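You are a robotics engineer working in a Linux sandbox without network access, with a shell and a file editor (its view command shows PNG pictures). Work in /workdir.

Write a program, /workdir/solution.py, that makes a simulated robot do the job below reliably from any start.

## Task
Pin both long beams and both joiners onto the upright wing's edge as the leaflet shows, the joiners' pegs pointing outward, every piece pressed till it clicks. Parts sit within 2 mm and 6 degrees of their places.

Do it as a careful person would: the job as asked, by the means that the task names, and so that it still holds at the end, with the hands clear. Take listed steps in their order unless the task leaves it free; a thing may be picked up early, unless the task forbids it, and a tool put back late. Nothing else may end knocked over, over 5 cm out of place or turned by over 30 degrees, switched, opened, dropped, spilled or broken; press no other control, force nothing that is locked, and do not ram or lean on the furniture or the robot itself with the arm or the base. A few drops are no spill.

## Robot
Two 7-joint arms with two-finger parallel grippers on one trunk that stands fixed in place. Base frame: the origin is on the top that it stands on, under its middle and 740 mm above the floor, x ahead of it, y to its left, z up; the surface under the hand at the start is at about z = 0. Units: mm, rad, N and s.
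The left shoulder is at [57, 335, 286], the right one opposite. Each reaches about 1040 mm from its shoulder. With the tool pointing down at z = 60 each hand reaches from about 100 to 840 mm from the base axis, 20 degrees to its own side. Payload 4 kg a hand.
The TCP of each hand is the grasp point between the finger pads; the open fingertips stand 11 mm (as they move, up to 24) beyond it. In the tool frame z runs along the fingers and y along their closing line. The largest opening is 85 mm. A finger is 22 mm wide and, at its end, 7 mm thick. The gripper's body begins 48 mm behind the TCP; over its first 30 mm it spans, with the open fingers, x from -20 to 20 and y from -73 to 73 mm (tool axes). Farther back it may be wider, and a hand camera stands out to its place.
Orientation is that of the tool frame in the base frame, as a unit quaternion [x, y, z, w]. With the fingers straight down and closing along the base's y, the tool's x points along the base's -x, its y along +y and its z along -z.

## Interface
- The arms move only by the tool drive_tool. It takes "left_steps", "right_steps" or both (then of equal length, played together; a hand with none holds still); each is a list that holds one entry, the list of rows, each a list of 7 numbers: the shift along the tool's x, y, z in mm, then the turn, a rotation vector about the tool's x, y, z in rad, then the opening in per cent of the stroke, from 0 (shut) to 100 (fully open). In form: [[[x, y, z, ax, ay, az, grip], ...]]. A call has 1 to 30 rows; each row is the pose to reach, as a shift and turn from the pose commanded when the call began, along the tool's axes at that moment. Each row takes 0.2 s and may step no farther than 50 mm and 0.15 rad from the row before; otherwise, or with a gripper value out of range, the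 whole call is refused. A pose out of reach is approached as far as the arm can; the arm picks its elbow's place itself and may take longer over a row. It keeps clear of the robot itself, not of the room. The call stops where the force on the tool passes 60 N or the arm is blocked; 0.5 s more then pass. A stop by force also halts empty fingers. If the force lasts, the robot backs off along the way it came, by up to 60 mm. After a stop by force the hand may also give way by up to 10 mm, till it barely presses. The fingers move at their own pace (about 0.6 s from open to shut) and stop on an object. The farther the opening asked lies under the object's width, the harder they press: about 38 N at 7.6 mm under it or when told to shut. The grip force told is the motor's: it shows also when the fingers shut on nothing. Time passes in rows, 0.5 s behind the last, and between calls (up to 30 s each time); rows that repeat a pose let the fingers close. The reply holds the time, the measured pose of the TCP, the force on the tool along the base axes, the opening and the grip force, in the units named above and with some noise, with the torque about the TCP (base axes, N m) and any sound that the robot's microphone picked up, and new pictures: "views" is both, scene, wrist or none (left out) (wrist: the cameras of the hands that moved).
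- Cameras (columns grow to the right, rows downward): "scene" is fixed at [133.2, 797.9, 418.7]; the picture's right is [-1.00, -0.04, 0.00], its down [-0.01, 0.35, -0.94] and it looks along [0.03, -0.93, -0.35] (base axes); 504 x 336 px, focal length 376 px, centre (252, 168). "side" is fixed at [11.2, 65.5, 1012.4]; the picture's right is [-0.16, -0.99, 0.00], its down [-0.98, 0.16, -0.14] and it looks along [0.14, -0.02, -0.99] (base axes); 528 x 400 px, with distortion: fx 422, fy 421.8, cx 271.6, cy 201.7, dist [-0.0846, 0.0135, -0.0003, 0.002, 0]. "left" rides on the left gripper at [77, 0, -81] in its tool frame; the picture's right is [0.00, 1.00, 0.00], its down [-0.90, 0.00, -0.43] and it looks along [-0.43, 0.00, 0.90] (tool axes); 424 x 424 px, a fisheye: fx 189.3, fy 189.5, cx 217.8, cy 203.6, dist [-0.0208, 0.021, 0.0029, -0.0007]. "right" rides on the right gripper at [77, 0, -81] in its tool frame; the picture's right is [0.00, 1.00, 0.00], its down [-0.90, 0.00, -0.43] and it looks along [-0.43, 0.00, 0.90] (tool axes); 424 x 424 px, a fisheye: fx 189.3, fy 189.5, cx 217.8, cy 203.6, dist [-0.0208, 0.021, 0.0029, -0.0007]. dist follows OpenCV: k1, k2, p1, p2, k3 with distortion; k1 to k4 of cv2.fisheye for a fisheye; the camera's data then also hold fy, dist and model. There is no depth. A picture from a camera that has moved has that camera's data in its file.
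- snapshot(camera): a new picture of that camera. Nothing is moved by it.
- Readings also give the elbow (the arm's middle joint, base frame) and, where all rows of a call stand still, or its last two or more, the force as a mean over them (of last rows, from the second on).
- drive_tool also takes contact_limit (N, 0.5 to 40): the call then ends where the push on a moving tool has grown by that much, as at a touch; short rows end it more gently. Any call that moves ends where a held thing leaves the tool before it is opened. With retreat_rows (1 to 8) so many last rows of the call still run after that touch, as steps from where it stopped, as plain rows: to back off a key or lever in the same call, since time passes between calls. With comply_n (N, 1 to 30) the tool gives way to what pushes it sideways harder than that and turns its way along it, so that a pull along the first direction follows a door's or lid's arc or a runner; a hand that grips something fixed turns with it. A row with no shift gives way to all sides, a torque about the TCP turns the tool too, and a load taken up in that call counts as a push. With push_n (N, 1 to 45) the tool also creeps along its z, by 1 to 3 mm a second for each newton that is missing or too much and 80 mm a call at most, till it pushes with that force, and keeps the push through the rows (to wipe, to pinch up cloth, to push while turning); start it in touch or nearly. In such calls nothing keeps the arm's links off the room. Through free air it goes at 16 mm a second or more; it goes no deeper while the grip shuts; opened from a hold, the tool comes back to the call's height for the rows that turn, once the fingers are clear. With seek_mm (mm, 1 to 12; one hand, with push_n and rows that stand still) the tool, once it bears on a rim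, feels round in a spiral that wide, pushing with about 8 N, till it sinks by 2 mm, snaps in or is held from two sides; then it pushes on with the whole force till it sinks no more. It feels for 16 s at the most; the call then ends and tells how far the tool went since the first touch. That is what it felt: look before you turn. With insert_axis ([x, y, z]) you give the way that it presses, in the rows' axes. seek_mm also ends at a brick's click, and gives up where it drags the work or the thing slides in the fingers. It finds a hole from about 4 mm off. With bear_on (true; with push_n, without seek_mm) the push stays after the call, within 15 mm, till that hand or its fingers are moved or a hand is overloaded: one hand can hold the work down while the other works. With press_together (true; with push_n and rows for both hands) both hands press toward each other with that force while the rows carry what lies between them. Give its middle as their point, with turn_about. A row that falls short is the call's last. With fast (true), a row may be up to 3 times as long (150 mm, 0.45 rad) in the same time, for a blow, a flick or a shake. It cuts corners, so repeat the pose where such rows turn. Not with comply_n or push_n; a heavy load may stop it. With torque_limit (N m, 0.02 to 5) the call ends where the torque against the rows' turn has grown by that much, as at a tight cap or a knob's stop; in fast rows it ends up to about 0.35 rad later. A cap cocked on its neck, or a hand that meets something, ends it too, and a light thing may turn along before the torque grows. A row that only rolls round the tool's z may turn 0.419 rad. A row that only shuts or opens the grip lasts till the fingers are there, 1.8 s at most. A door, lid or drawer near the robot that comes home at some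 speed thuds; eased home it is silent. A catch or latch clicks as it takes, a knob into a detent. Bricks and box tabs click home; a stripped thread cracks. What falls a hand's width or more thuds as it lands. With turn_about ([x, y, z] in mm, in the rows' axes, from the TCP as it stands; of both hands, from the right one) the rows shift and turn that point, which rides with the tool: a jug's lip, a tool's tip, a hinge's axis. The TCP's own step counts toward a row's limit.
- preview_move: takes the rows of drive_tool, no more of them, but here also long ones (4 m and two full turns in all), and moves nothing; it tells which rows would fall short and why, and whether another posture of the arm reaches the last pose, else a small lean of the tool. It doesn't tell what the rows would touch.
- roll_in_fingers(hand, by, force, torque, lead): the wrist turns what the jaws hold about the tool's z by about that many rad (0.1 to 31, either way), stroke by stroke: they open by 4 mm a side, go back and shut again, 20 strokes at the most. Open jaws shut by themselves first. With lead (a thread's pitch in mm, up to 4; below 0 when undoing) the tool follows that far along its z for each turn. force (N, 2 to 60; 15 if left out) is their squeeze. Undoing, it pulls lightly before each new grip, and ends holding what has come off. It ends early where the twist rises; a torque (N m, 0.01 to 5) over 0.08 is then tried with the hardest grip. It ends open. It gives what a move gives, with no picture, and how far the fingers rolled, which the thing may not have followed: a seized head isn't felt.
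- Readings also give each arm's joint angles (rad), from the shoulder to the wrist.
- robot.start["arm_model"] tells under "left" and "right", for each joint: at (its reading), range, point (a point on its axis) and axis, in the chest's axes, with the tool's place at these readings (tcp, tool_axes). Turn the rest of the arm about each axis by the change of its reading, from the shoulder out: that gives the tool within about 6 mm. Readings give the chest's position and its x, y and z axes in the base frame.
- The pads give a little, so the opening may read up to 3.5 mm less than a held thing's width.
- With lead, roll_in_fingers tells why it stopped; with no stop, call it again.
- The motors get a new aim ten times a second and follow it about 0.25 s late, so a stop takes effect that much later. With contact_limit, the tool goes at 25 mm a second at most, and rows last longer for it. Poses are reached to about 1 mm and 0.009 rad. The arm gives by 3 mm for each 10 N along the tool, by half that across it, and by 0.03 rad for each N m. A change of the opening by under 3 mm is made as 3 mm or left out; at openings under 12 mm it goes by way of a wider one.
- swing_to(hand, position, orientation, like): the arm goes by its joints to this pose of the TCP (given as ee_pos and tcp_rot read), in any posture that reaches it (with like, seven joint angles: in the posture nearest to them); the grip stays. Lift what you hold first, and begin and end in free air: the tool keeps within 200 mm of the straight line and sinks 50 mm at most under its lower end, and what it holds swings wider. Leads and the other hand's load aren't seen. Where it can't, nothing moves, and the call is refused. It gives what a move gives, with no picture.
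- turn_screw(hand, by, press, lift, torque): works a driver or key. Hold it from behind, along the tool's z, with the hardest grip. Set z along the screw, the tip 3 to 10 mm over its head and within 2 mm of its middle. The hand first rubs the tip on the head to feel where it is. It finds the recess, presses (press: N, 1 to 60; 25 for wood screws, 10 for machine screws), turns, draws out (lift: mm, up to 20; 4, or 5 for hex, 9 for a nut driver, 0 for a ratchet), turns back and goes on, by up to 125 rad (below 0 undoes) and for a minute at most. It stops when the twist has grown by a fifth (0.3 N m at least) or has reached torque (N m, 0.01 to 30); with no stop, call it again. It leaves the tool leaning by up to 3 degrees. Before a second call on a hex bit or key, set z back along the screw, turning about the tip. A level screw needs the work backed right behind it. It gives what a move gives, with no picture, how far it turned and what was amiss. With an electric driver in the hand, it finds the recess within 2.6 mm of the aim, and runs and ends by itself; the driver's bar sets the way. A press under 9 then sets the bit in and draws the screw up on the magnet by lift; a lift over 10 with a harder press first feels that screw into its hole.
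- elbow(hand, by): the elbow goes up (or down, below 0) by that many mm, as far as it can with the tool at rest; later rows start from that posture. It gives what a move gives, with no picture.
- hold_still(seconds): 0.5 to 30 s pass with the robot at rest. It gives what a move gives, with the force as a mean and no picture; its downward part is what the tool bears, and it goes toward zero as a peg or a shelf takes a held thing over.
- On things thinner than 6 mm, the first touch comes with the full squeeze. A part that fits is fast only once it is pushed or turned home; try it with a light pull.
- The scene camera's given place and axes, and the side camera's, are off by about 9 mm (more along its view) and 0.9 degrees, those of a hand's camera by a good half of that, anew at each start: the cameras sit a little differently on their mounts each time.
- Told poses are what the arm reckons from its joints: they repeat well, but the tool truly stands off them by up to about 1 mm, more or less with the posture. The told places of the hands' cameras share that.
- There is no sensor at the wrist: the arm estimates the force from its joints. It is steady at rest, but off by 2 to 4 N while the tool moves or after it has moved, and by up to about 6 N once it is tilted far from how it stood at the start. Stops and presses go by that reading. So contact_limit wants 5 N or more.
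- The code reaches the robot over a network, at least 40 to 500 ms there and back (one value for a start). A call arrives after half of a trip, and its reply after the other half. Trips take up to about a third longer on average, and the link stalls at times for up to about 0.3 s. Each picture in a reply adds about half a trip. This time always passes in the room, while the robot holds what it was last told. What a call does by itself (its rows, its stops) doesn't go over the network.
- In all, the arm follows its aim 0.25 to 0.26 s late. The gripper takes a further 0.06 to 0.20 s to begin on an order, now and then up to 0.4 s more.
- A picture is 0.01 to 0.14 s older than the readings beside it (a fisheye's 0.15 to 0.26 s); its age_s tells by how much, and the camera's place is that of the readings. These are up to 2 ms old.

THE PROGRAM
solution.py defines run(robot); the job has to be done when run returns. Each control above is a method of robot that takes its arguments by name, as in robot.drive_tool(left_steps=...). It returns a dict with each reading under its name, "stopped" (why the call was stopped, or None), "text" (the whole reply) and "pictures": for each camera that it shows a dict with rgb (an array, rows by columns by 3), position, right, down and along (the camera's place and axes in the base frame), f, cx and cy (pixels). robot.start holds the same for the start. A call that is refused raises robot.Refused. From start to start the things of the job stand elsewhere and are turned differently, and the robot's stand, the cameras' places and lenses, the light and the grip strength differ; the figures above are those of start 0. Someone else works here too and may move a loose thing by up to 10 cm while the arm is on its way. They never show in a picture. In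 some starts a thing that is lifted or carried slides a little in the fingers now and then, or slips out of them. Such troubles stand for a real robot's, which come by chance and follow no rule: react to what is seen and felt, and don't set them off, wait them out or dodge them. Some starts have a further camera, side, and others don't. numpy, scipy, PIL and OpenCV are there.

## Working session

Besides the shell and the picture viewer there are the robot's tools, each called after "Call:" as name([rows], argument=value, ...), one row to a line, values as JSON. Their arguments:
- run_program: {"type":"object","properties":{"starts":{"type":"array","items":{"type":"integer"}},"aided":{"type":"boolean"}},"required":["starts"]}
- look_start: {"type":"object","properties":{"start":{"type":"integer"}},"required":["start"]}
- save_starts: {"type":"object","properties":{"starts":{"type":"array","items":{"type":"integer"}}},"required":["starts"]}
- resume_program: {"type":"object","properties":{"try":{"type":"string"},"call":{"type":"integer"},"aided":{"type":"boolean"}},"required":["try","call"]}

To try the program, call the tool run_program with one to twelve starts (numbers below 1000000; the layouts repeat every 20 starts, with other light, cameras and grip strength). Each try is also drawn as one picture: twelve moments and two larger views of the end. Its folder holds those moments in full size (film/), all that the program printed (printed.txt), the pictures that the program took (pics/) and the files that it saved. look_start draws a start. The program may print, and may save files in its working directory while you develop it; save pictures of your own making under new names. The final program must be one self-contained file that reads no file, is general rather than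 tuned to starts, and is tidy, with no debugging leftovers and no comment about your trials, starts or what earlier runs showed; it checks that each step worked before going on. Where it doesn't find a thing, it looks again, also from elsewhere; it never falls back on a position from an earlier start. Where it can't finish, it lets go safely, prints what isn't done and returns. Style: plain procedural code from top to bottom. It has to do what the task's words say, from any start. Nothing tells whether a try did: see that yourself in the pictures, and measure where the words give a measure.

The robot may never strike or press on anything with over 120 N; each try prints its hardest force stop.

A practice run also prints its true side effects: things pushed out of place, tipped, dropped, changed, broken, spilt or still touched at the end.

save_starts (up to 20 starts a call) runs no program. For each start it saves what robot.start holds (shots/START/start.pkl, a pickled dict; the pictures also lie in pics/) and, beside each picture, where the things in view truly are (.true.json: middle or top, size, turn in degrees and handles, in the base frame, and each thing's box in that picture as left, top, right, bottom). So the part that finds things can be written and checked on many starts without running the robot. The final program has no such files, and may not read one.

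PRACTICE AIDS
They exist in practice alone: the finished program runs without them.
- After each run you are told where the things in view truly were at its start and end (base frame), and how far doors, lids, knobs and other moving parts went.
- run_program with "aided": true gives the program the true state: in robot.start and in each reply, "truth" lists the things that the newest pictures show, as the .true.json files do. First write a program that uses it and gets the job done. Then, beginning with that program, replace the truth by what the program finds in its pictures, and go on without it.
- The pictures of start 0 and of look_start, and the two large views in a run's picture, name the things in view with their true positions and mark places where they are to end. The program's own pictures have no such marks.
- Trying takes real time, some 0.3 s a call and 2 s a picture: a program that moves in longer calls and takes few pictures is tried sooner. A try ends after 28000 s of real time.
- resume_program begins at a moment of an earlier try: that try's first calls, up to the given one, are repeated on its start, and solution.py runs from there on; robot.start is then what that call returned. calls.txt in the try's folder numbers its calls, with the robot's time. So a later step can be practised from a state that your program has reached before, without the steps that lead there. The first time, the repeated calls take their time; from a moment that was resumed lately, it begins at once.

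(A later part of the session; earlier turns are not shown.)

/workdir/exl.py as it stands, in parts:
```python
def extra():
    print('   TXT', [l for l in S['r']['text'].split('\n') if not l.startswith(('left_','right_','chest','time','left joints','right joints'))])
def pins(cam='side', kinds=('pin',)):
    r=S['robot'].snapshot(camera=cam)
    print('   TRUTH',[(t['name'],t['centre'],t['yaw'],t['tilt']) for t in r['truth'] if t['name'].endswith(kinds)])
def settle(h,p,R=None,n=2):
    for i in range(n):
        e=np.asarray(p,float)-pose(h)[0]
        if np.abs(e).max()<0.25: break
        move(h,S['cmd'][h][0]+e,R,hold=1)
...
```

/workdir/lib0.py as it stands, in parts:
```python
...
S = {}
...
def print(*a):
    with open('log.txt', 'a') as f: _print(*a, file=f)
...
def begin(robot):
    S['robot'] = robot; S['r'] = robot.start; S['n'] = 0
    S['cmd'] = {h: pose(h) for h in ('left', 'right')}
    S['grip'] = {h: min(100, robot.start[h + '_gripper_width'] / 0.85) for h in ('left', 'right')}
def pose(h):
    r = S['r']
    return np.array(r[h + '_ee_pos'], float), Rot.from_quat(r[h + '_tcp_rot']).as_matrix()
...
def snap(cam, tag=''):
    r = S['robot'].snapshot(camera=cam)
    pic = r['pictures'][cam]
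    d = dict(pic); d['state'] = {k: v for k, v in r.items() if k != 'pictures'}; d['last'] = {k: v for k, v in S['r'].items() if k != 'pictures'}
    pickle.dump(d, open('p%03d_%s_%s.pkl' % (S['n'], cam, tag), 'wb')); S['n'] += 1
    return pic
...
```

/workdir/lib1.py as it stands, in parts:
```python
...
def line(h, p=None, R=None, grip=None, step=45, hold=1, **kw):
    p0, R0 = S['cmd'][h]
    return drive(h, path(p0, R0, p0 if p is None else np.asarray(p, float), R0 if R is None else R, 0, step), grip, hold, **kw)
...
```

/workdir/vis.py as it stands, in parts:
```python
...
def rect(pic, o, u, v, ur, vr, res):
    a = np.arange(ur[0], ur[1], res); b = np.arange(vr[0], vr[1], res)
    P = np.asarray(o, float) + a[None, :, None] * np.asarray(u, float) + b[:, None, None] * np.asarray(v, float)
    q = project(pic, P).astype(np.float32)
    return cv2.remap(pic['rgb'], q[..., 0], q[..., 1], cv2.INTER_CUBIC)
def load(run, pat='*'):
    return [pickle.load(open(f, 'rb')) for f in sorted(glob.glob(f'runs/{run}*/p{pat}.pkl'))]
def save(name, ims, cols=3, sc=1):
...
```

```bash
cd /workdir && cut -c1-260 runs/010_start9/log.txt | head -90; cat > t2.py <<'E'
from vis import *
ims=[p['rgb'] for p in load('010','*_ho')]
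save('tmp/a.png',ims[:8],4)
E
python t2.py
```

```text
travel left [300. 560. 380.] laps -1 margin 0.10 rows 47 [-0.74  0.04  0.03  1.58 -0.    1.52 -2.37]
drive left t=4.8 pos [413.1, 363.1, 333.8] err [-0.4 -0.1  0.1] [-0.001 -0.005  0.007] F [-0.9, -0.3, 0.7] T [0.09, -0.1, 0.0] w 85.1 0.1 stop None None
drive left t=9.6 pos [329.0, 508.8, 368.6] err [-0.4 -0.2  0.6] [ 0.002 -0.001  0.004] F [0.6, 0.1, 0.1] T [0.07, 0.13, -0.1] w 85.1 0.1 stop None None
drive left t=11.9 pos [300.4, 559.9, 380.3] err [ 0.4 -0.1  0.3] [-0.    -0.    -0.002] F [-1.2, 0.2, -1.2] T [0.02, -0.24, 0.06] w 85.1 0.0 stop None None
    got [-0.667  0.04   0.105  1.583 -0.005  1.518 -2.367]
swing left t=13.0 pos [300.4, 560.0, 380.2] err [0.4 0.  0.2] [-0.    -0.    -0.002] F [-1.3, 0.5, -1.5] T [-0.02, -0.26, 0.06] w 85.1 0.1 stop None None
    [-0.77  0.04  0.    1.58 -0.    1.52 -2.37] [-0.668  0.04   0.106  1.583 -0.005  1.518 -2.367]
swing right t=15.0 pos [358.8, -114.5, 362.6] err [0.3 0.  0.1] [0. 0. 0.] F [0.6, 0.2, -0.2] T [-0.14, 0.11, -0.02] w 85.1 0.0 stop None None
    [ 0.62  0.13  0.    1.54 -0.    1.47  2.52] [ 0.586  0.133 -0.04   1.536  0.005  1.471  2.515]
travel right [276. 297. 200.] laps 1 margin 0.10 rows 29 [ 1.38  1.    0.51  0.64 -0.42  1.57 -1.75]
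drive right t=19.9 pos [301.0, 170.3, 250.6] err [-0.3  0.7  0.2] [-0.005  0.001 -0.002] F [-0.6, -0.7, 0.5] T [0.11, -0.24, -0.02] w 13.7 0.1 stop None None
drive right t=22.8 pos [275.8, 297.6, 199.5] err [ 0.2  0.1 -0.5] [-0.006  0.002 -0.003] F [-0.3, -1.8, 1.8] T [0.24, -0.19, 0.12] w 13.7 0.1 stop None None
    got [ 1.374  1.002  0.506  0.625 -0.421  1.583 -1.752]
drive right t=24.7 pos [275.0, 297.7, 34.7] err [-0.6  0.2 -0.3] [ 0.002 -0.001 -0.001] F [0.5, -0.8, -0.1] T [0.02, -0.02, -0.03] w 13.7 0.0 stop None None
drive right t=26.4 pos [275.2, 297.4, 24.8] err [-0.4 -0.1 -0.2] [ 0.002 -0.001 -0.001] F [0.3, 0.0, 0.2] T [-0.23, -0.15, 0.18] w 13.7 0.0 stop None None
move right t=27.6 pos [276.6, 297.5, 25.3] err [ 0.6 -0.   0.1] [ 0.002 -0.001 -0.001] F [0.8, -0.7, -0.3] T [0.02, -0.1, 0.18] w 13.7 0.0 stop None None
move right t=28.9 pos [275.0, 297.7, 25.0] err [-0.   0.2  0.1] [ 0.003 -0.003 -0.001] F [0.5, -0.8, 0.0] T [0.05, -0.15, 0.11] w 13.7 0.0 stop None None
drive right t=30.7 pos [275.0, 297.6, 24.9] err [-0.   0.1  0. ] [ 0.003 -0.003 -0.001] F [0.5, -0.8, -0.1] T [0.05, -0.15, 0.11] w 4.9 26.7 stop None None
drive right t=33.0 pos [276.3, 297.2, 200.7] err [ 0.7 -0.3  0.7] [ 0.003 -0.003 -0.001] F [-0.6, -0.7, 0.1] T [-0.09, -0.09, 0.05] w 4.9 27.1 stop None None
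travel right [310. -40. 200.] laps 0 margin 0.10 rows 18 [-0.12  0.29 -0.47  2.36 -1.26  0.64  2.35]
drive right t=38.2 pos [309.7, -39.9, 200.6] err [-0.3  0.1  0.6] [ 0.    -0.001  0.006] F [-3.8, 1.2, 0.0] T [-0.26, -0.39, -0.24] w 4.9 27.0 stop None None
    got [-0.651  0.644 -1.312  2.346 -0.326  0.208  1.417]
travel left [310.  79. 288.] laps 0 margin 0.10 rows 11 [-0.24  0.03 -0.37  2.23 -0.95  1.02 -2.69]
drive left t=42.2 pos [309.5, 79.4, 288.5] err [-0.5  0.2  0.1] [ 0.001 -0.002  0.001] F [-1.3, 0.2, 0.1] T [-0.02, -0.03, 0.21] w 16.7 0.1 stop None None
    got [-0.211  0.028 -0.34   2.231 -0.951  1.016 -2.69 ]
drive left t=43.6 pos [310.2, 22.5, 232.0] err [ 0.2 -0.1  0.2] [ 0.004 -0.002  0.001] F [-0.7, 0.2, -0.3] T [-0.05, 0.01, 0.07] w 16.7 0.0 stop None None
drive left t=46.3 pos [309.5, 8.8, 217.7] err [-0.5  0.3  0. ] [ 0.004 -0.001  0.003] F [-2.9, 0.6, 0.5] T [-0.1, -0.11, 0.3] w 16.7 0.0 stop None None
   TXT []
move left t=47.5 pos [310.0, 8.8, 217.6] err [-0.5  0.6 -0.1] [ 0.004 -0.001  0.003] F [-3.0, 0.3, 0.1] T [-0.1, -0.13, 0.32] w 16.7 0.0 stop None None
move left t=48.8 pos [310.4, 7.7, 217.5] err [-0.1 -0.2 -0.2] [ 0.004 -0.001  0.003] F [-3.0, 0.8, 0.1] T [-0.14, -0.11, 0.29] w 16.7 0.1 stop None None
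drive left t=51.7 pos [310.4, 7.7, 217.7] err [-0.1 -0.2 -0. ] [ 0.001 -0.003  0.003] F [-2.6, 0.2, 0.8] T [-0.15, -0.11, 0.23] w 4.9 26.3 stop None None
  other right t=51.7 pos [309.8, -39.6, 200.3] err [-0.2  0.4  0.3] [-0.002  0.001  0.005] F [-3.6, 1.7, -1.0] T [-0.29, -0.35, -0.18] w 4.3 27.0 stop None None
drive right t=54.7 pos [309.8, -39.6, 200.3] err [-0.2  0.4  0.3] [-0.    -0.     0.004] F [-3.6, 1.1, -0.2] T [-0.27, -0.39, -0.19] w 20.9 0.0 stop None None
  other left t=54.7 pos [310.4, 7.8, 217.5] err [-0.1 -0.1 -0.2] [ 0.004 -0.001  0.003] F [-2.7, 0.6, 0.1] T [-0.12, -0.11, 0.24] w 4.9 27.5 stop None None
drive right t=56.9 pos [310.1, -50.6, 210.6] err [ 0.1  0.  -0. ] [-0.002 -0.002  0.004] F [-2.2, 0.9, -0.3] T [-0.1, -0.3, 0.04] w 20.9 0.0 stop None None
drive right t=59.3 pos [309.6, -110.7, 270.4] err [-0.4  0.  -0.3] [-0.002 -0.002  0.004] F [-2.3, 1.5, -0.2] T [-0.13, -0.12, -0.25] w 20.9 0.1 stop None None
travel right [ 330. -330.  330.] laps 0 margin 0.10 rows 14 [-1.28  0.6  -2.    1.85  0.54  1.57  2.35]
drive right t=63.1 pos [330.0, -329.6, 330.4] err [0.  0.4 0.4] [ 0.002 -0.002 -0.004] F [0.3, -0.5, 0.0] T [0.04, 0.13, -0.01] w 20.9 0.0 stop None None
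    got [-1.281  0.604 -1.998  1.845  0.543  1.573  2.344]
travel left [250.  12. 182.] laps 1 margin 0.10 rows 47 [ 0.16  0.78 -1.44  1.92  0.83  1.24  1.25]
drive left t=67.9 pos [285.2, 9.5, 202.6] err [ 0.4 -0.2  0.1] [-0.002 -0.002  0.001] F [-1.1, 0.4, -0.3] T [0.05, -0.11, 0.1] w 4.9 27.0 stop None None
drive left t=72.7 pos [258.6, 10.8, 187.2] err [-0.4 -0.6 -0.1] [-0.004 -0.     0.001] F [-0.9, -0.4, 0.2] T [0.09, 0.09, 0.14] w 4.9 26.5 stop None None
drive left t=75.1 pos [249.8, 12.1, 182.5] err [-0.2  0.1  0.5] [ 0.002 -0.002  0.002] F [0.1, 0.7, -0.9] T [-0.03, 0.1, -0.01] w 4.9 27.3 stop None None
    got [ 0.164  0.773 -1.436  1.915  0.824  1.236  1.25 ]
   TRUTH [('long pin', [250.0, 11.0, 155.0], 167.0, 0), ('long pin', [203.0, 274.0, 3.0], 146.0, 93), ('short pin', [222.0, 219.0, 8.0], -110.0, 84), ('short pin', [273.0, 241.0, 8.0], 138.0, 84)]
drive left t=77.2 pos [249.0, 12.3, 147.5] err [-1.   0.3 -0.3] [-0.    -0.002  0.004] F [-0.5, -0.2, 0.9] T [-0.03, 0.16, 0.1] w 4.9 26.6 stop None None
move left t=78.4 pos [250.9, 11.9, 147.7] err [-0.1  0.2 -0.4] [-0.    -0.002  0.004] F [-0.3, -0.1, 0.4] T [-0.08, 0.13, 0.0] w 4.9 26.5 stop None None
move left t=79.7 pos [249.9, 11.8, 148.1] err [-0.2  0.  -0.1] [ 0.002 -0.002  0.004] F [-0.5, -0.4, 0.1] T [-0.02, 0.0, -0.02] w 4.9 26.7 stop None None
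   TRUTH [('long pin', [250.0, 11.0, 120.0], 167.0, 0), ('long pin', [203.0, 274.0, 3.0], 146.0, 93), ('short pin', [222.0, 219.0, 8.0], -110.0, 84), ('short pin', [245.0, 89.0, 3.0], 133.0, 84), ('short pin', [273.0, 241.0, 8.0], 138.0, 84)]
drive left t=82.2 pos [250.2, 11.6, 146.3] err [ 0.1 -0.2  0.1] [ 0.002 -0.002  0.004] F [-0.3, -0.6, -0.2] T [-0.02, -0.05, 0.02] w 4.9 26.7 stop None None
   TXT []
drive left t=83.6 pos [250.1, 11.8, 144.4] err [0.  0.  0.2] [ 0.002 -0.002  0.004] F [-0.2, 0.1, 0.2] T [-0.1, 0.04, 0.13] w 4.9 26.7 stop None None
   TXT []
drive left t=85.0 pos [250.2, 11.7, 142.1] err [ 0.1 -0.1 -0.1] [ 0.002 -0.002  0.004] F [-1.3, 0.0, 0.9] T [-0.12, -0.16, 0.14] w 4.9 26.5 stop None None
   TXT []
drive left t=86.5 pos [250.3, 11.6, 141.8] err [ 0.2 -0.2  1.6] [ 0.002 -0.002  0.004] F [-0.7, 0.7, 4.0] T [-0.09, -0.04, 0.12] w 4.9 26.9 stop None None
   TXT []
drive left t=87.8 pos [250.4, 11.5, 141.8] err [ 0.3 -0.3  3.6] [ 0.002 -0.004  0.004] F [-0.8, 1.6, 7.9] T [-0.07, -0.05, 0.12] w 4.9 26.6 stop None None
   TXT []
drive left t=89.3 pos [250.6, 11.3, 141.7] err [ 0.5 -0.5  5.5] [ 0.002 -0.004  0.004] F [-1.0, 2.4, 12.9] T [-0.01, -0.05, 0.13] w 4.9 27.1 stop None None
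   TXT []
drive left t=90.7 pos [250.5, 11.2, 141.7] err [ 0.4 -0.6  7.5] [-0.    -0.006  0.004] F [-1.1, 2.5, 17.4] T [-0.06, -0.05, 0.14] w 4.9 26.7 stop None None
   TXT []
drive left t=92.1 pos [250.6, 10.8, 141.3] err [ 0.5 -1.   9.1] [-0.002 -0.006  0.004] F [-0.9, 3.2, 22.0] T [-0.03, -0.06, 0.13] w 4.9 27.0 stop None None
   TXT []
drive left t=93.5 pos [250.1, 11.0, 139.2] err [ 0.  -0.8  9. ] [-0.    -0.006  0.004] F [0.0, 4.7, 22.3] T [-0.05, 0.18, 0.22] w 4.9 26.7 stop None None
   TXT []
   TRUTH [('long pin', [250.0, 10.0, 114.0], 167.0, 1), ('long pin', [203.0, 274.0, 3.0], 146.0, 93), ('short pin', [222.0, 219.0, 8.0], -110.0, 84), ('short pin', [245.0, 89.0, 3.0], 133.0, 84), ('short pin', [273.0, 241.0, 8.0], 138.0, 84)]
drive left t=96.9 pos [250.0, 10.7, 139.3] err [-0.1 -1.1  9.1] [-0.    -0.006  0.004] F [-0.8, 0.5, 0.4] T [-0.15, 0.03, 0.0] w 20.9 0.2 stop None None
   TXT []
drive left t=98.2 pos [250.0, 11.8, 161.9] err [ 0.  -0.2 -0.1] [-0.002  0.002  0.004] F [-1.7, -0.2, -0.4] T [0.05, -0.16, -0.04] w 20.9 0.0 stop None None
   TRUTH [('long pin', [375.0, -203.0, 3.0], -31.0, 93), ('long pin', [203.0, 274.0, 3.0], 146.0, 93), ('short pin', [222.0, 219.0, 8.0], -110.0, 84), ('short pin', [273.0, 241.0, 8.0], 138.0, 84)]
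```

View /workdir/tmp/a.png

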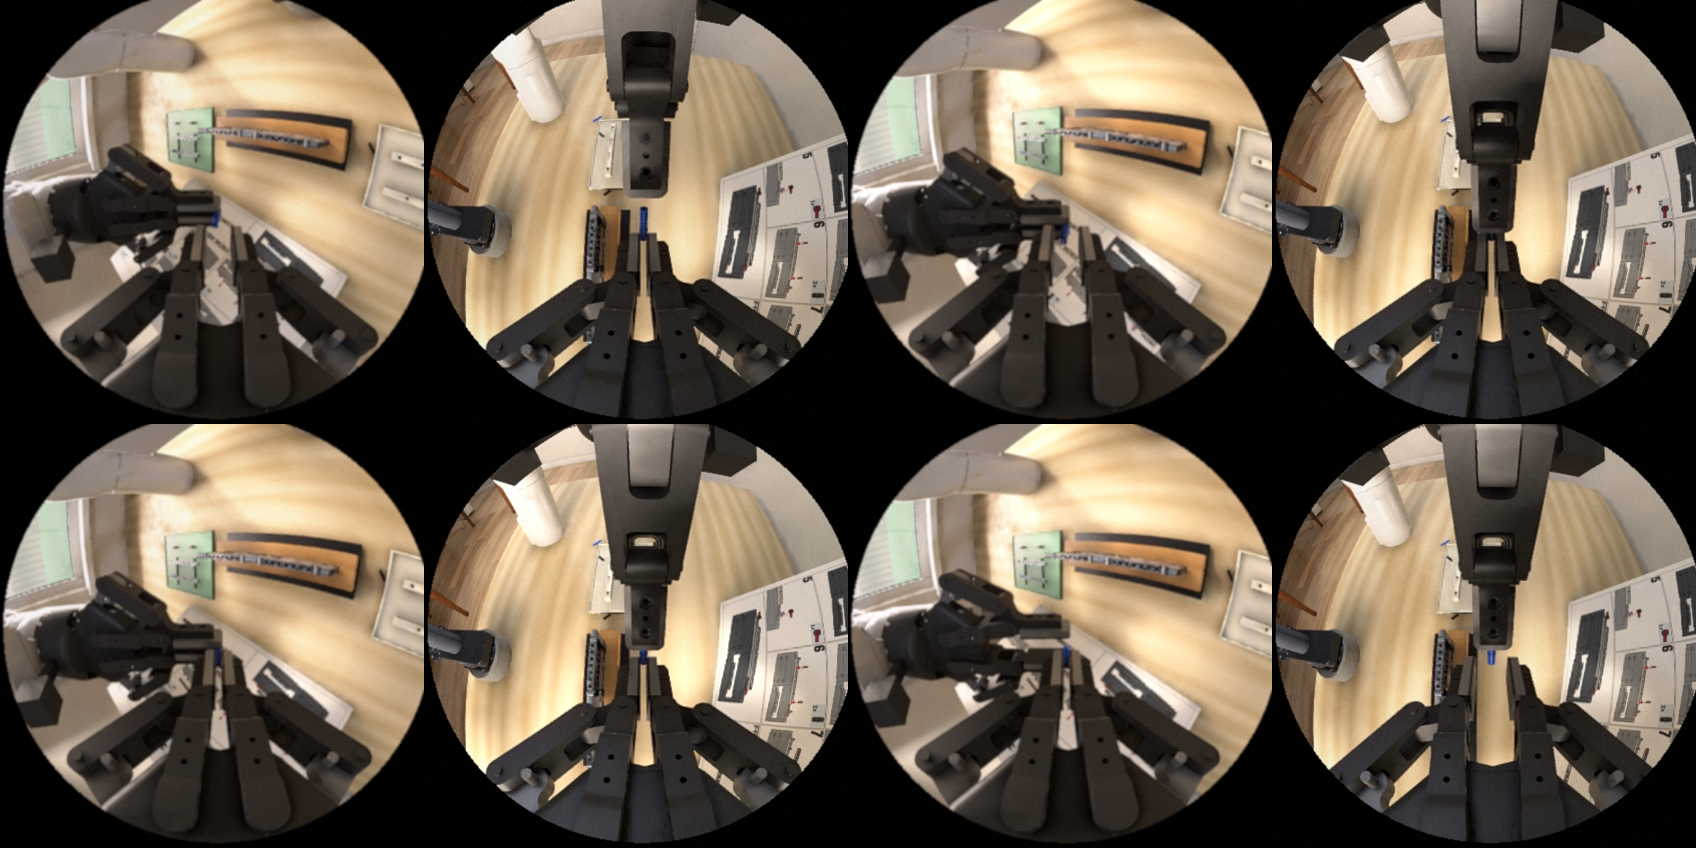

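```bash
cd /workdir && sed -n 40,50p runs/010_start9/calls.txt | cut -c1-150; cat > ex7.py <<'E'
def run(robot):
    begin(robot); S['grip']['left']=0
    H=np.array([250,12,102.])
    line('left',S['cmd']['left'][0]-[0,0,5],step=2,hold=1)
    line('left',hold=3,push_n=15,seek_mm=3); print(S['r']['text'][-700:])
    snap('left','ins'); pins('left')
    line('left',hold=5,push_n=22); print(S['r']['text'][-500:])
    snap('left','ins'); pins('left')
    line('left',grip=25,hold=3); extra()
    line('left',H+[0,0,60]); snap('left','ins'); pins('left')
E
cat kin.py lib0.py exl.py lib1.py ex7.py > solution.py; cat > t2.py <<'E'
from vis import *
ims=[p['rgb'][130:300,130:300] for p in load('010','*_ins')]
save('tmp/a.png',ims[:8],4,2.5)
E
python t2.py
```

```text
40 75.1 s drive_tool
41 75.4 s snapshot
42 75.9 s snapshot
43 77.2 s drive_tool
44 78.4 s drive_tool
45 79.7 s drive_tool
46 80.1 s snapshot
47 80.6 s snapshot
48 82.2 s drive_tool
49 83.6 s drive_tool
50 85.0 s drive_tool
```

View /workdir/tmp/a.png

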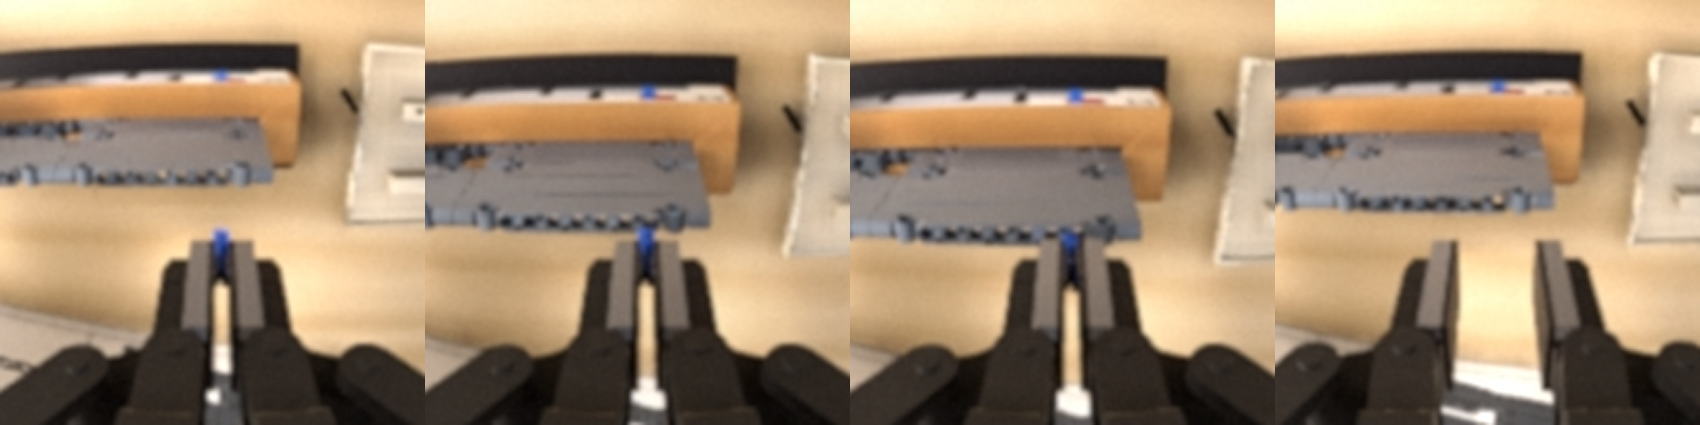

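Call:
resume_program(try="010_start9", call=45, aided=true)

```text
start 9: the program ran to its end; ended at 95 s after 11 calls; force stops 0; side effects: none; picture: runs/011_start9/film.png
truly, at the start (base frame, mm): long pin middle [289.0, 287.0, 3.0], turned 52.0 degrees; long pin middle [203.0, 274.0, 3.0], turned 146.0 degrees; short pin middle [222.0, 219.0, 8.0], turned -110.0 degrees; short pin middle [245.0, 89.0, 3.0], turned 133.0 degrees; short pin middle [273.0, 241.0, 8.0], turned 138.0 degrees; long beam middle [277.0, -310.0, 16.0], turned -90.0 degrees; long beam middle [317.0, -310.0, 16.0], turned -90.0 degrees; joiner middle [240.0, -276.0, 16.0], turned -90.0 degrees; wing leaflet middle [515.0, -104.0, 133.0], turned -101.0 degrees; upright wing middle [250.0, -60.0, 58.0], turned -90.0 degrees; slotted holder middle [250.0, -60.0, 19.0], turned -90.0 degrees; pin tray middle [270.0, 180.0, 10.0], turned -90.0 degrees; beam tray middle [280.0, -310.0, 7.0], turned -90.0 degrees
truly, at the end (base frame, mm): long pin middle [250.0, 12.0, 104.0], turned 167.0 degrees; long pin middle [203.0, 274.0, 3.0], turned 146.0 degrees; short pin middle [222.0, 219.0, 8.0], turned -110.0 degrees; short pin middle [245.0, 89.0, 3.0], turned 133.0 degrees; short pin middle [273.0, 241.0, 8.0], turned 138.0 degrees; long beam middle [277.0, -310.0, 16.0], turned -90.0 degrees; long beam middle [317.0, -310.0, 16.0], turned -90.0 degrees; joiner middle [240.0, -276.0, 16.0], turned -90.0 degrees; joiner middle [240.0, -346.0, 16.0], turned -90.0 degrees; upright wing middle [250.0, -60.0, 58.0], turned -90.0 degrees; slotted holder middle [250.0, -60.0, 19.0], turned -90.0 degrees; pin tray middle [270.0, 180.0, 10.0], turned -90.0 degrees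; wing leaflet middle [515.0, -104.0, 133.0], turned -101.0 degrees; beam tray middle [280.0, -310.0, 7.0], turned -90.0 degrees
```

```bash
cd /workdir && cut -c1-300 $(ls -d runs/* | tail -1)/log.txt | grep -v '^right\|^chest'
```

```text
drive left t=81.4 pos [250.1, 11.9, 143.5] err [0.1 0.2 0.4] [0. 0. 0.] F [-1.0, -0.3, 0.2] T [0.0, 0.05, 0.14] w 4.9 27.4 stop None None
drive left t=85.6 pos [250.4, 12.2, 131.9] err [  0.4   0.5 -11.2] [ 0.004 -0.002 -0.002] F [-1.6, 0.6, 3.1] T [0.1, -0.11, 0.12] w 4.9 27.3 stop stopped in row 4 (left hand): it sank and bears again, or is held from two sides; the commanded pose is now the measured one None
   TXT ['the left tool went since the first touch: [-0.2, 0.1, -7.2]', 'heard: snap', 'stopped in row 4 (left hand): it sank and bears again, or is held from two sides; the commanded pose is now the measured one']
 [329.8, -329.7, 330.5]
left joints allow a turn about the tool's z of: [2.269, -6.109]
the left tool went since the first touch: [-0.2, 0.1, -7.2]
heard: snap
stopped in row 4 (left hand): it sank and bears again, or is held from two sides; the commanded pose is now the measured one
   TRUTH [('long pin', [250.0, 12.0, 104.0], 167.0, 1), ('long pin', [203.0, 274.0, 3.0], 146.0, 93), ('short pin', [222.0, 219.0, 8.0], -110.0, 84), ('short pin', [245.0, 89.0, 3.0], 133.0, 84), ('short pin', [273.0, 241.0, 8.0], 138.0, 84)]
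drive left t=88.5 pos [250.7, 12.2, 129.3] err [ 0.3  0.  -2.6] [ 0.    -0.004 -0.002] F [-2.4, 3.1, 20.2] T [0.15, -0.19, 0.16] w 4.9 27.0 stop None None
   TXT []
329.7, 330.5]
left joints allow a turn about the tool's z of: [2.269, -6.109]
   TRUTH [('long pin', [251.0, 12.0, 102.0], 167.0, 2), ('long pin', [203.0, 274.0, 3.0], 146.0, 93), ('short pin', [222.0, 219.0, 8.0], -110.0, 84), ('short pin', [245.0, 89.0, 3.0], 133.0, 84), ('short pin', [273.0, 241.0, 8.0], 138.0, 84)]
drive left t=92.2 pos [250.6, 12.3, 131.9] err [-0.1  0.1  2.6] [0. 0. 0.] F [-1.6, 0.7, 0.5] T [-0.07, -0.25, -0.02] w 20.9 0.1 stop None None
   TXT []
drive left t=93.4 pos [250.1, 12.4, 154.2] err [ 0.1  0.4 -7.8] [0. 0. 0.] F [0.1, 0.3, -0.7] T [-0.05, 0.07, -0.03] w 20.9 0.1 stop None None
   TRUTH [('long pin', [250.0, 12.0, 104.0], 167.0, 1), ('long pin', [203.0, 274.0, 3.0], 146.0, 93), ('short pin', [222.0, 219.0, 8.0], -110.0, 84), ('short pin', [245.0, 89.0, 3.0], 133.0, 84), ('short pin', [273.0, 241.0, 8.0], 138.0, 84)]
```

View /workdir/runs/011_start9/film.png

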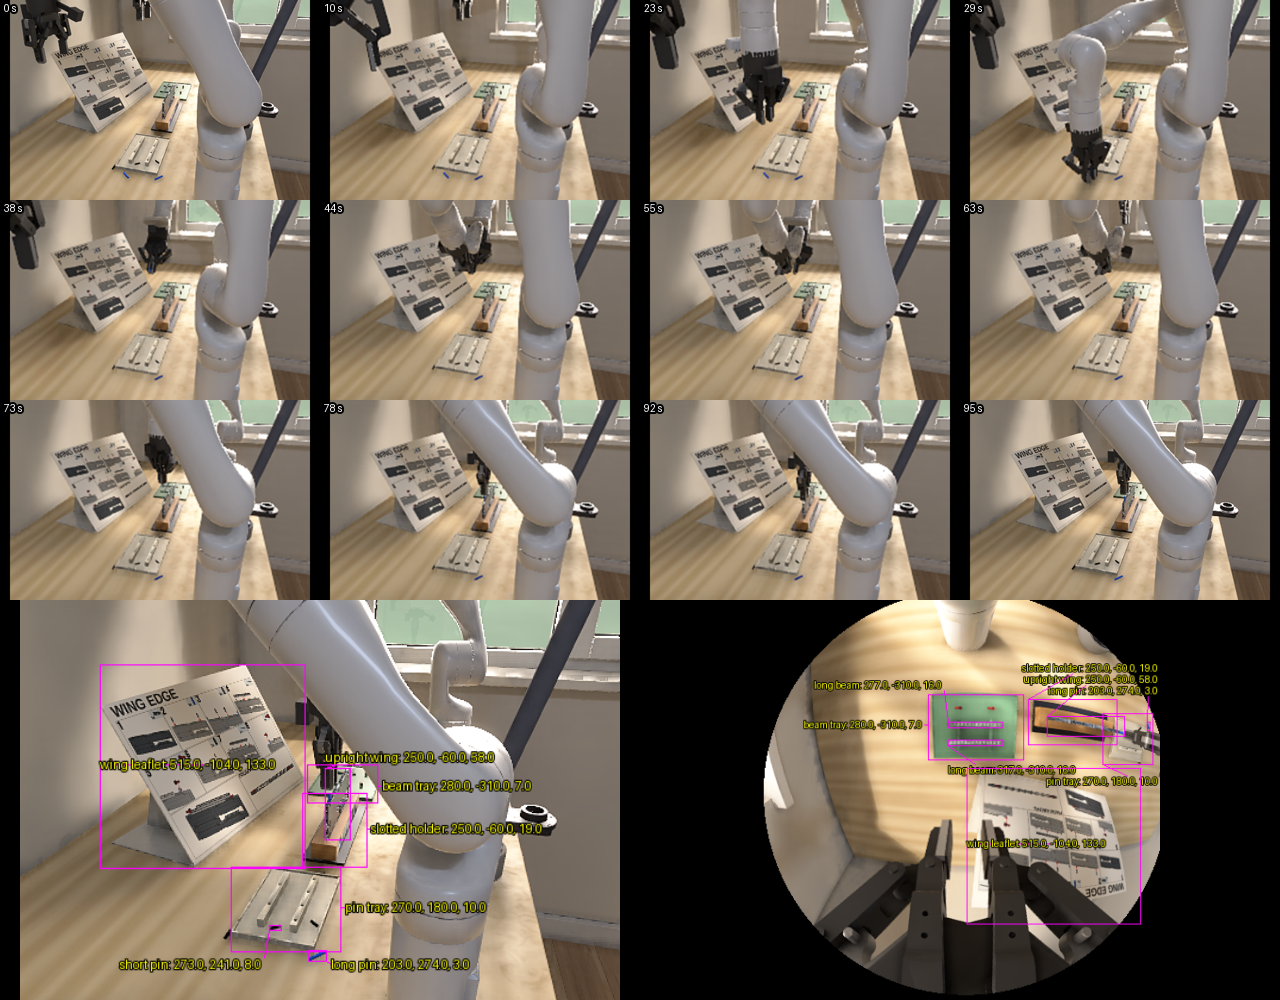

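```bash
cd /workdir && ls runs/011_start9 runs/011_start9/film; cat shots/9/pics/000_side.true.json | head -c 1500; ls runs/004_start0 | head -30
```

```text
runs/011_start9:
calls.txt
film
film.png
log.txt
p000_left_ins.pkl
p001_left_ins.pkl
p002_left_ins.pkl
pics
printed.txt
solution.py

runs/011_start9/film:
00_0s.png
01_10s.png
02_23s.png
03_29s.png
04_38s.png
05_44s.png
06_55s.png
07_63s.png
08_73s.png
09_78s.png
10_92s.png
11_95s.png
{"time_s": 0.0, "things": [{"name": "long pin", "centre": [289.0, 287.0, 3.0], "size": [6.0, 6.0, 24.0], "yaw": 52.0, "tilt": 93, "foot_top_z": [-2.0, 7.0]}, {"name": "long pin", "centre": [203.0, 274.0, 3.0], "size": [6.0, 6.0, 24.0], "yaw": 146.0, "tilt": 93, "foot_top_z": [-2.0, 7.0]}, {"name": "short pin", "centre": [222.0, 219.0, 8.0], "size": [6.0, 6.0, 16.0], "yaw": -110.0, "tilt": 84, "foot_top_z": [3.0, 13.0]}, {"name": "short pin", "centre": [245.0, 89.0, 3.0], "size": [6.0, 6.0, 16.0], "yaw": 133.0, "tilt": 84, "foot_top_z": [-2.0, 8.0]}, {"name": "short pin", "centre": [273.0, 241.0, 8.0], "size": [6.0, 6.0, 16.0], "yaw": 138.0, "tilt": 84, "foot_top_z": [3.0, 13.0]}, {"name": "long beam", "centre": [277.0, -310.0, 16.0], "size": [119.0, 7.0, 8.0], "yaw": -90.0, "tilt": 0, "foot_top_z": [12.0, 20.0], "box": [378, 235, 431, 246]}, {"name": "long beam", "centre": [317.0, -310.0, 16.0], "size": [119.0, 7.0, 8.0], "yaw": -90.0, "tilt": 0, "foot_top_z": [12.0, 20.0], "box": [379, 218, 431, 229]}, {"name": "joiner", "centre": [240.0, -276.0, 16.0], "size": [16.0, 7.0, 8.0], "yaw": -90.0, "tilt": 0, "foot_top_z": [12.0, 20.0]}, {"name": "wing leaflet", "centre": [515.0, -104.0, 133.0], "size": [420.0, 193.0, 265.0], "yaw": -101.0, "tilt": 0, "foot_top_z": [0.0, 265.0], "box": [231, 26, 453, 197]}, {"name": "upright wing", "centre":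 [250.0, -60.0, 58.0], "size": [183.0, 8.0, 88.0], "yaw": -90.0, "tilt": 0, "foot_top_z": [14.0, 102.0], "box": [252, 221, 340, 242]}, {"name"calls.txt
film
film.png
p000_left_leaf.pkl
p001_left_leaf.pkl
p002_left_leaf.pkl
p003_left_leaf.pkl
p004_left_leaf.pkl
p005_left_leaf.pkl
p006_left_leaf.pkl
p007_left_leaf.pkl
p008_left_leaf.pkl
p009_left_leaf.pkl
p010_left_leaf.pkl
p011_left_leaf.pkl
p012_left_leaf.pkl
p013_left_leaf.pkl
p014_left_leaf.pkl
p015_left_leaf.pkl
p016_left_leaf.pkl
p017_right_wing.pkl
p018_right_wing.pkl
p019_right_wing.pkl
p020_right_wing.pkl
p021_right_wing.pkl
p022_left_wingside.pkl
p023_left_wingside.pkl
pics
printed.txt
solution.py
```

```bash
cd /workdir && cat > t2.py <<'E'
from vis import *
P=load('004','*_wingside')
print([ (np.round(p['position']),p['along']) for p in P])
ims=[rect(p,[204 if p['position'][0]>200 else 196,-10,100],[0,-1,0],[0,0,-1],(-100,100),(-20,40),0.125) for p in P]
P=load('004','*_wing')
print([ (np.round(p['position']),p['along']) for p in P])
ims+=[rect(p,[200,-10,100],[0,-1,0],[-1,0,0],(-100,100),(-15,15),0.125) for p in P[:3]]
cv2.imwrite('tmp/a.png',np.vstack(ims)[:,:,::-1])
E
python t2.py
```

```text
[(array([346.,   0., 201.]), array([-0.7098,  0.0009, -0.7044])), (array([334., -20., 157.]), array([-0.8258,  0.0015, -0.564 ]))]
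[(array([203., -70., 162.]), array([ 4.294e-01,  1.000e-04, -9.030e-01])), (array([203., -44., 162.]), array([ 4.299e-01, -1.000e-04, -9.029e-01])), (array([204.,  -9., 161.]), array([ 0.4295,  0.    , -0.903 ])), (array([203.,  26., 161.]), array([ 4.295e-01, -3.000e-04, -9.030e-01])), (array([204.,  51., 162.]), array([ 4.298e-01,  2.000e-04, -9.029e-01]))]
```

View /workdir/tmp/a.png

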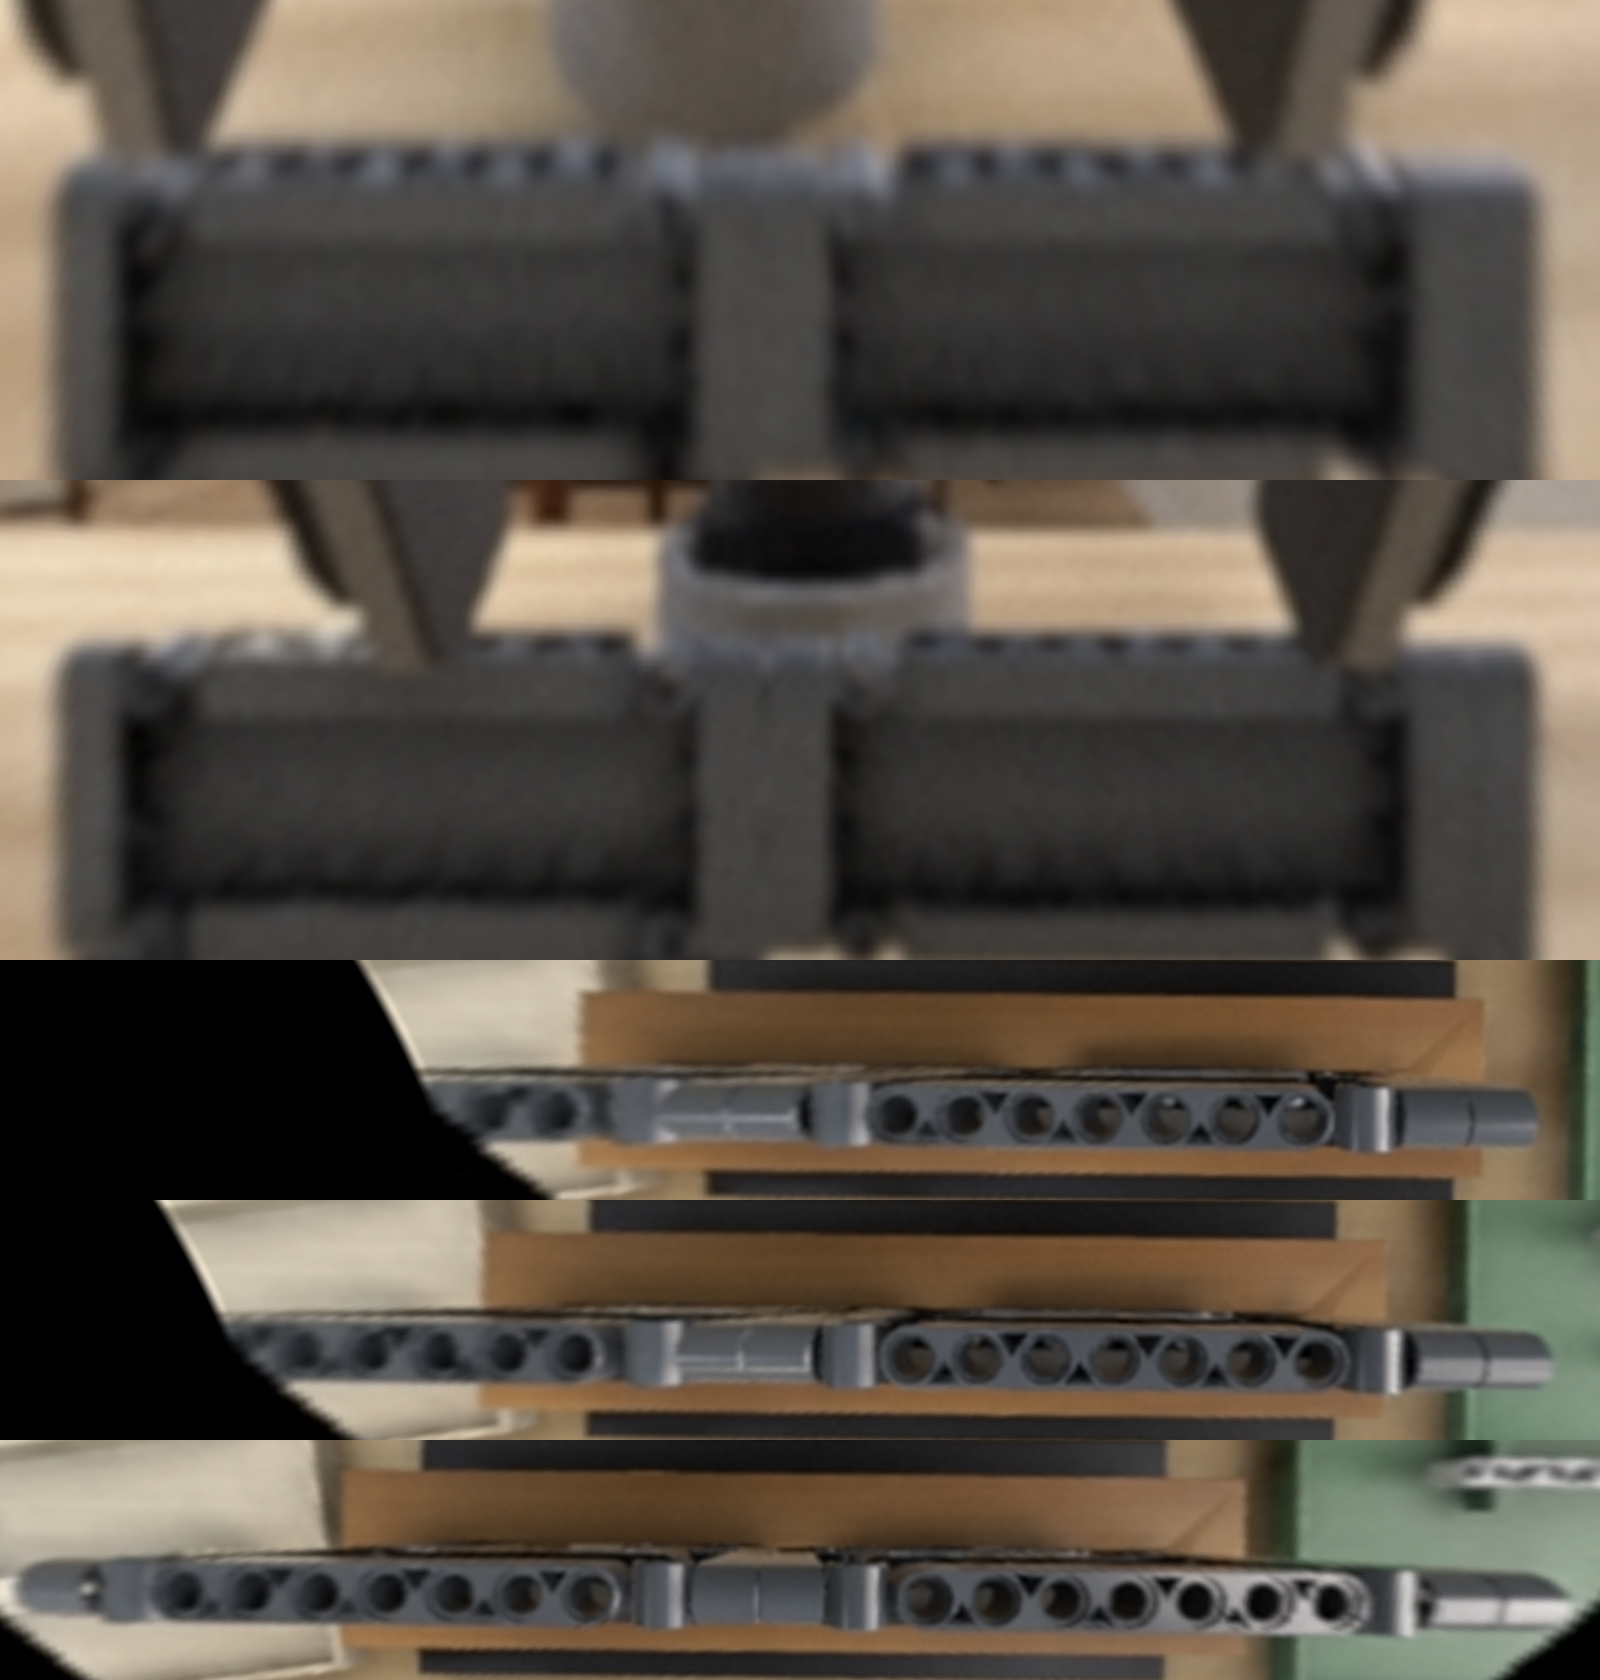

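```bash
cd /workdir && cat >> lib1.py <<'E'
def log(tag, h):
    r = S['r']
    p, R = pose(h); pc, Rc = S['cmd'][h]
    tx = [l for l in r['text'].split('\n') if not l.startswith(('left_','right_','chest','time','left joints','right joints'))]
    print(tag[0], h[0], '%.0f' % r['time'], r[h + '_ee_pos'], 'e', np.round(p - pc, 1), 'F', r[h + '_wrist_force'], 'w', r[h + '_gripper_width'], '|'.join(t[:110] for t in tx))
def extra(): pass
def pins(cam='side', kinds=('pin',), zmin=30):
    r=S['robot'].snapshot(camera=cam)
    print('   TRUTH',[(t['name'],t['centre'],t['yaw'],t['tilt'],t['foot_top_z']) for t in r['truth'] if t['name'].endswith(kinds) and t['centre'][2]>zmin])
E
cat > ex7.py <<'E'
def run(robot):
    begin(robot); S['grip']['left']=0
    H=np.array([250.3,12.6,102.])
    line('left',H+[0,0,41],step=2,hold=1); settle('left',H+[0,0,41])
    for k in range(16):
        line('left',S['cmd']['left'][0]-[0,0,1],hold=2); pins('left')
        if 'snap' in S['r']['text']: break
    line('left',grip=25,hold=3); pins('left')
    line('left',H+[0,0,60]); snap('left','ins'); pins('left')
E
cat kin.py lib0.py exl.py lib1.py ex7.py > solution.py
```

```text
(no output)
```

Call:
resume_program(try="010_start9", call=45, aided=true)

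```text
start 9: the program ran to its end; ended at 120 s after 40 calls; force stops 0; side effects: none; picture: runs/012_start9/film.png
truly, at the start (base frame, mm): long pin middle [289.0, 287.0, 3.0], turned 52.0 degrees; long pin middle [203.0, 274.0, 3.0], turned 146.0 degrees; short pin middle [222.0, 219.0, 8.0], turned -110.0 degrees; short pin middle [245.0, 89.0, 3.0], turned 133.0 degrees; short pin middle [273.0, 241.0, 8.0], turned 138.0 degrees; long beam middle [277.0, -310.0, 16.0], turned -90.0 degrees; long beam middle [317.0, -310.0, 16.0], turned -90.0 degrees; joiner middle [240.0, -276.0, 16.0], turned -90.0 degrees; wing leaflet middle [515.0, -104.0, 133.0], turned -101.0 degrees; upright wing middle [250.0, -60.0, 58.0], turned -90.0 degrees; slotted holder middle [250.0, -60.0, 19.0], turned -90.0 degrees; pin tray middle [270.0, 180.0, 10.0], turned -90.0 degrees; beam tray middle [280.0, -310.0, 7.0], turned -90.0 degrees
truly, at the end (base frame, mm): long pin middle [175.0, 3.0, 3.0], turned 91.0 degrees; long pin middle [203.0, 274.0, 3.0], turned 146.0 degrees; short pin middle [222.0, 219.0, 8.0], turned -110.0 degrees; short pin middle [273.0, 241.0, 8.0], turned 138.0 degrees; long beam middle [277.0, -310.0, 16.0], turned -90.0 degrees; long beam middle [317.0, -310.0, 16.0], turned -90.0 degrees; joiner middle [240.0, -276.0, 16.0], turned -90.0 degrees; joiner middle [240.0, -346.0, 16.0], turned -90.0 degrees; upright wing middle [250.0, -60.0, 58.0], turned -90.0 degrees; slotted holder middle [250.0, -60.0, 19.0], turned -90.0 degrees; pin tray middle [270.0, 180.0, 10.0], turned -90.0 degrees; wing leaflet middle [515.0, -104.0, 133.0], turned -101.0 degrees; beam tray middle [280.0, -310.0, 7.0], turned -90.0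 degrees
```

```bash
cd /workdir && cut -c1-200 $(ls -d runs/* | tail -1)/log.txt
```

```text
d l 81 [250.0, 12.9, 143.3] e [-0.3  0.3  0.3] F [-0.8, -0.2, 0.8] w 4.9 
m l 83 [250.1, 12.8, 143.5] e [-0.5  0.5  0.8] F [-0.6, -0.3, 1.1] w 4.9 
m l 84 [251.3, 12.2, 142.4] e [0.5 0.1 0.2] F [-0.5, -0.2, 0.8] w 4.9 
d l 85 [251.2, 12.1, 141.7] e [0.4 0.  0.5] F [-0.6, -0.4, 2.0] w 4.9 
   TRUTH [('long pin', [251.0, 11.0, 114.0], 167.0, 0, [102.0, 126.0])]
d l 87 [251.3, 12.1, 141.6] e [0.5 0.  1.4] F [-0.8, -0.1, 4.0] w 4.9 
   TRUTH [('long pin', [251.0, 11.0, 114.0], 167.0, 0, [102.0, 126.0])]
d l 89 [251.4, 12.0, 141.6] e [ 0.6 -0.1  2.4] F [-0.6, 0.6, 6.2] w 4.9 
   TRUTH [('long pin', [251.0, 11.0, 114.0], 167.0, 0, [102.0, 126.0])]
d l 91 [250.9, 11.8, 141.6] e [ 0.1 -0.3  3.4] F [-0.3, 1.3, 8.6] w 4.9 
   TRUTH [('long pin', [251.0, 11.0, 114.0], 167.0, 0, [102.0, 126.0])]
d l 93 [251.3, 11.7, 141.6] e [ 0.5 -0.4  4.4] F [-0.3, 1.4, 10.9] w 4.9 
   TRUTH [('long pin', [251.0, 11.0, 114.0], 167.0, 1, [102.0, 126.0])]
d l 95 [251.4, 11.7, 141.5] e [ 0.6 -0.4  5.3] F [-0.3, 0.8, 12.8] w 4.9 
   TRUTH [('long pin', [252.0, 11.0, 114.0], 167.0, 1, [102.0, 126.0])]
d l 97 [251.1, 11.6, 141.7] e [ 0.3 -0.5  6.5] F [0.1, 1.2, 15.1] w 4.9 
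   TRUTH [('long pin', [251.0, 11.0, 114.0], 167.0, 1, [102.0, 126.0])]
d l 99 [251.4, 11.6, 141.7] e [ 0.6 -0.5  7.5] F [-0.3, 1.3, 17.3] w 4.9 
   TRUTH [('long pin', [251.0, 11.0, 114.0], 167.0, 1, [102.0, 126.0])]
d l 100 [251.6, 11.6, 141.3] e [ 0.8 -0.5  8.1] F [-0.3, 2.0, 20.0] w 4.9 
   TRUTH [('long pin', [252.0, 11.0, 114.0], 167.0, 1, [102.0, 126.0])]
d l 102 [250.7, 11.5, 140.4] e [-0.1 -0.6  8.2] F [-1.3, 3.4, 20.6] w 4.9 
   TRUTH [('long pin', [251.0, 11.0, 113.0], 166.0, 6, [101.0, 126.0])]
d l 104 [250.2, 11.3, 139.8] e [-0.6 -0.8  8.6] F [-3.3, 4.2, 21.3] w 4.9 
   TRUTH [('long pin', [251.0, 11.0, 113.0], 166.0, 9, [101.0, 126.0])]
d l 106 [249.8, 11.6, 139.0] e [-1.  -0.5  8.8] F [-4.0, 4.6, 21.3] w 4.9 
   TRUTH [('long pin', [251.0, 11.0, 113.0], 166.0, 11, [101.0, 125.0])]
d l 108 [249.2, 11.6, 137.7] e [-1.6 -0.5  8.5] F [-4.3, 4.9, 20.8] w 4.9 
   TRUTH [('long pin', [250.0, 11.0, 113.0], 165.0, 14, [100.0, 125.0])]
d l 110 [248.6, 11.9, 136.8] e [-2.2 -0.2  8.6] F [-5.5, 4.5, 20.8] w 4.9 
   TRUTH [('long pin', [250.0, 11.0, 113.0], 165.0, 17, [100.0, 125.0])]
d l 112 [248.0, 12.0, 135.4] e [-2.8 -0.1  8.2] F [-5.9, 4.7, 20.1] w 4.9 
   TRUTH [('long pin', [249.0, 11.0, 112.0], 164.0, 21, [100.0, 125.0])]
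d l 114 [248.0, 12.1, 134.3] e [-2.8  0.   8.1] F [-7.6, 6.3, 20.9] w 4.9 
   TRUTH [('long pin', [249.0, 11.0, 112.0], 164.0, 24, [99.0, 124.0])]
d l 117 [247.8, 11.6, 135.2] e [-3.  -0.5  9. ] F [-0.2, 0.2, -1.0] w 20.9 
   TRUTH []
d l 119 [250.6, 12.5, 162.7] e [ 0.3 -0.1  0.7] F [-1.0, 0.4, 0.2] w 20.9 
   TRUTH []
```

```bash
cd /workdir && cat > ex7.py <<'E'
def run(robot):
    begin(robot); S['grip']['left']=0
    H=np.array([250.3,12.6,102.])
    line('left',S['cmd']['left'][0]-[0,0,5],step=2,hold=1)
    line('left',hold=3,push_n=4,seek_mm=3); pins('left')
    for k in range(9):
        line('left',S['cmd']['left'][0]-[0,0,1],hold=2); pins('left')
        if 'snap' in S['r']['text']: break
    line('left',grip=25,hold=3); pins('left')
    line('left',H+[0,0,60]); snap('left','ins'); pins('left')
E
cat kin.py lib0.py exl.py lib1.py ex7.py > solution.py
```

```text
(no output)
```

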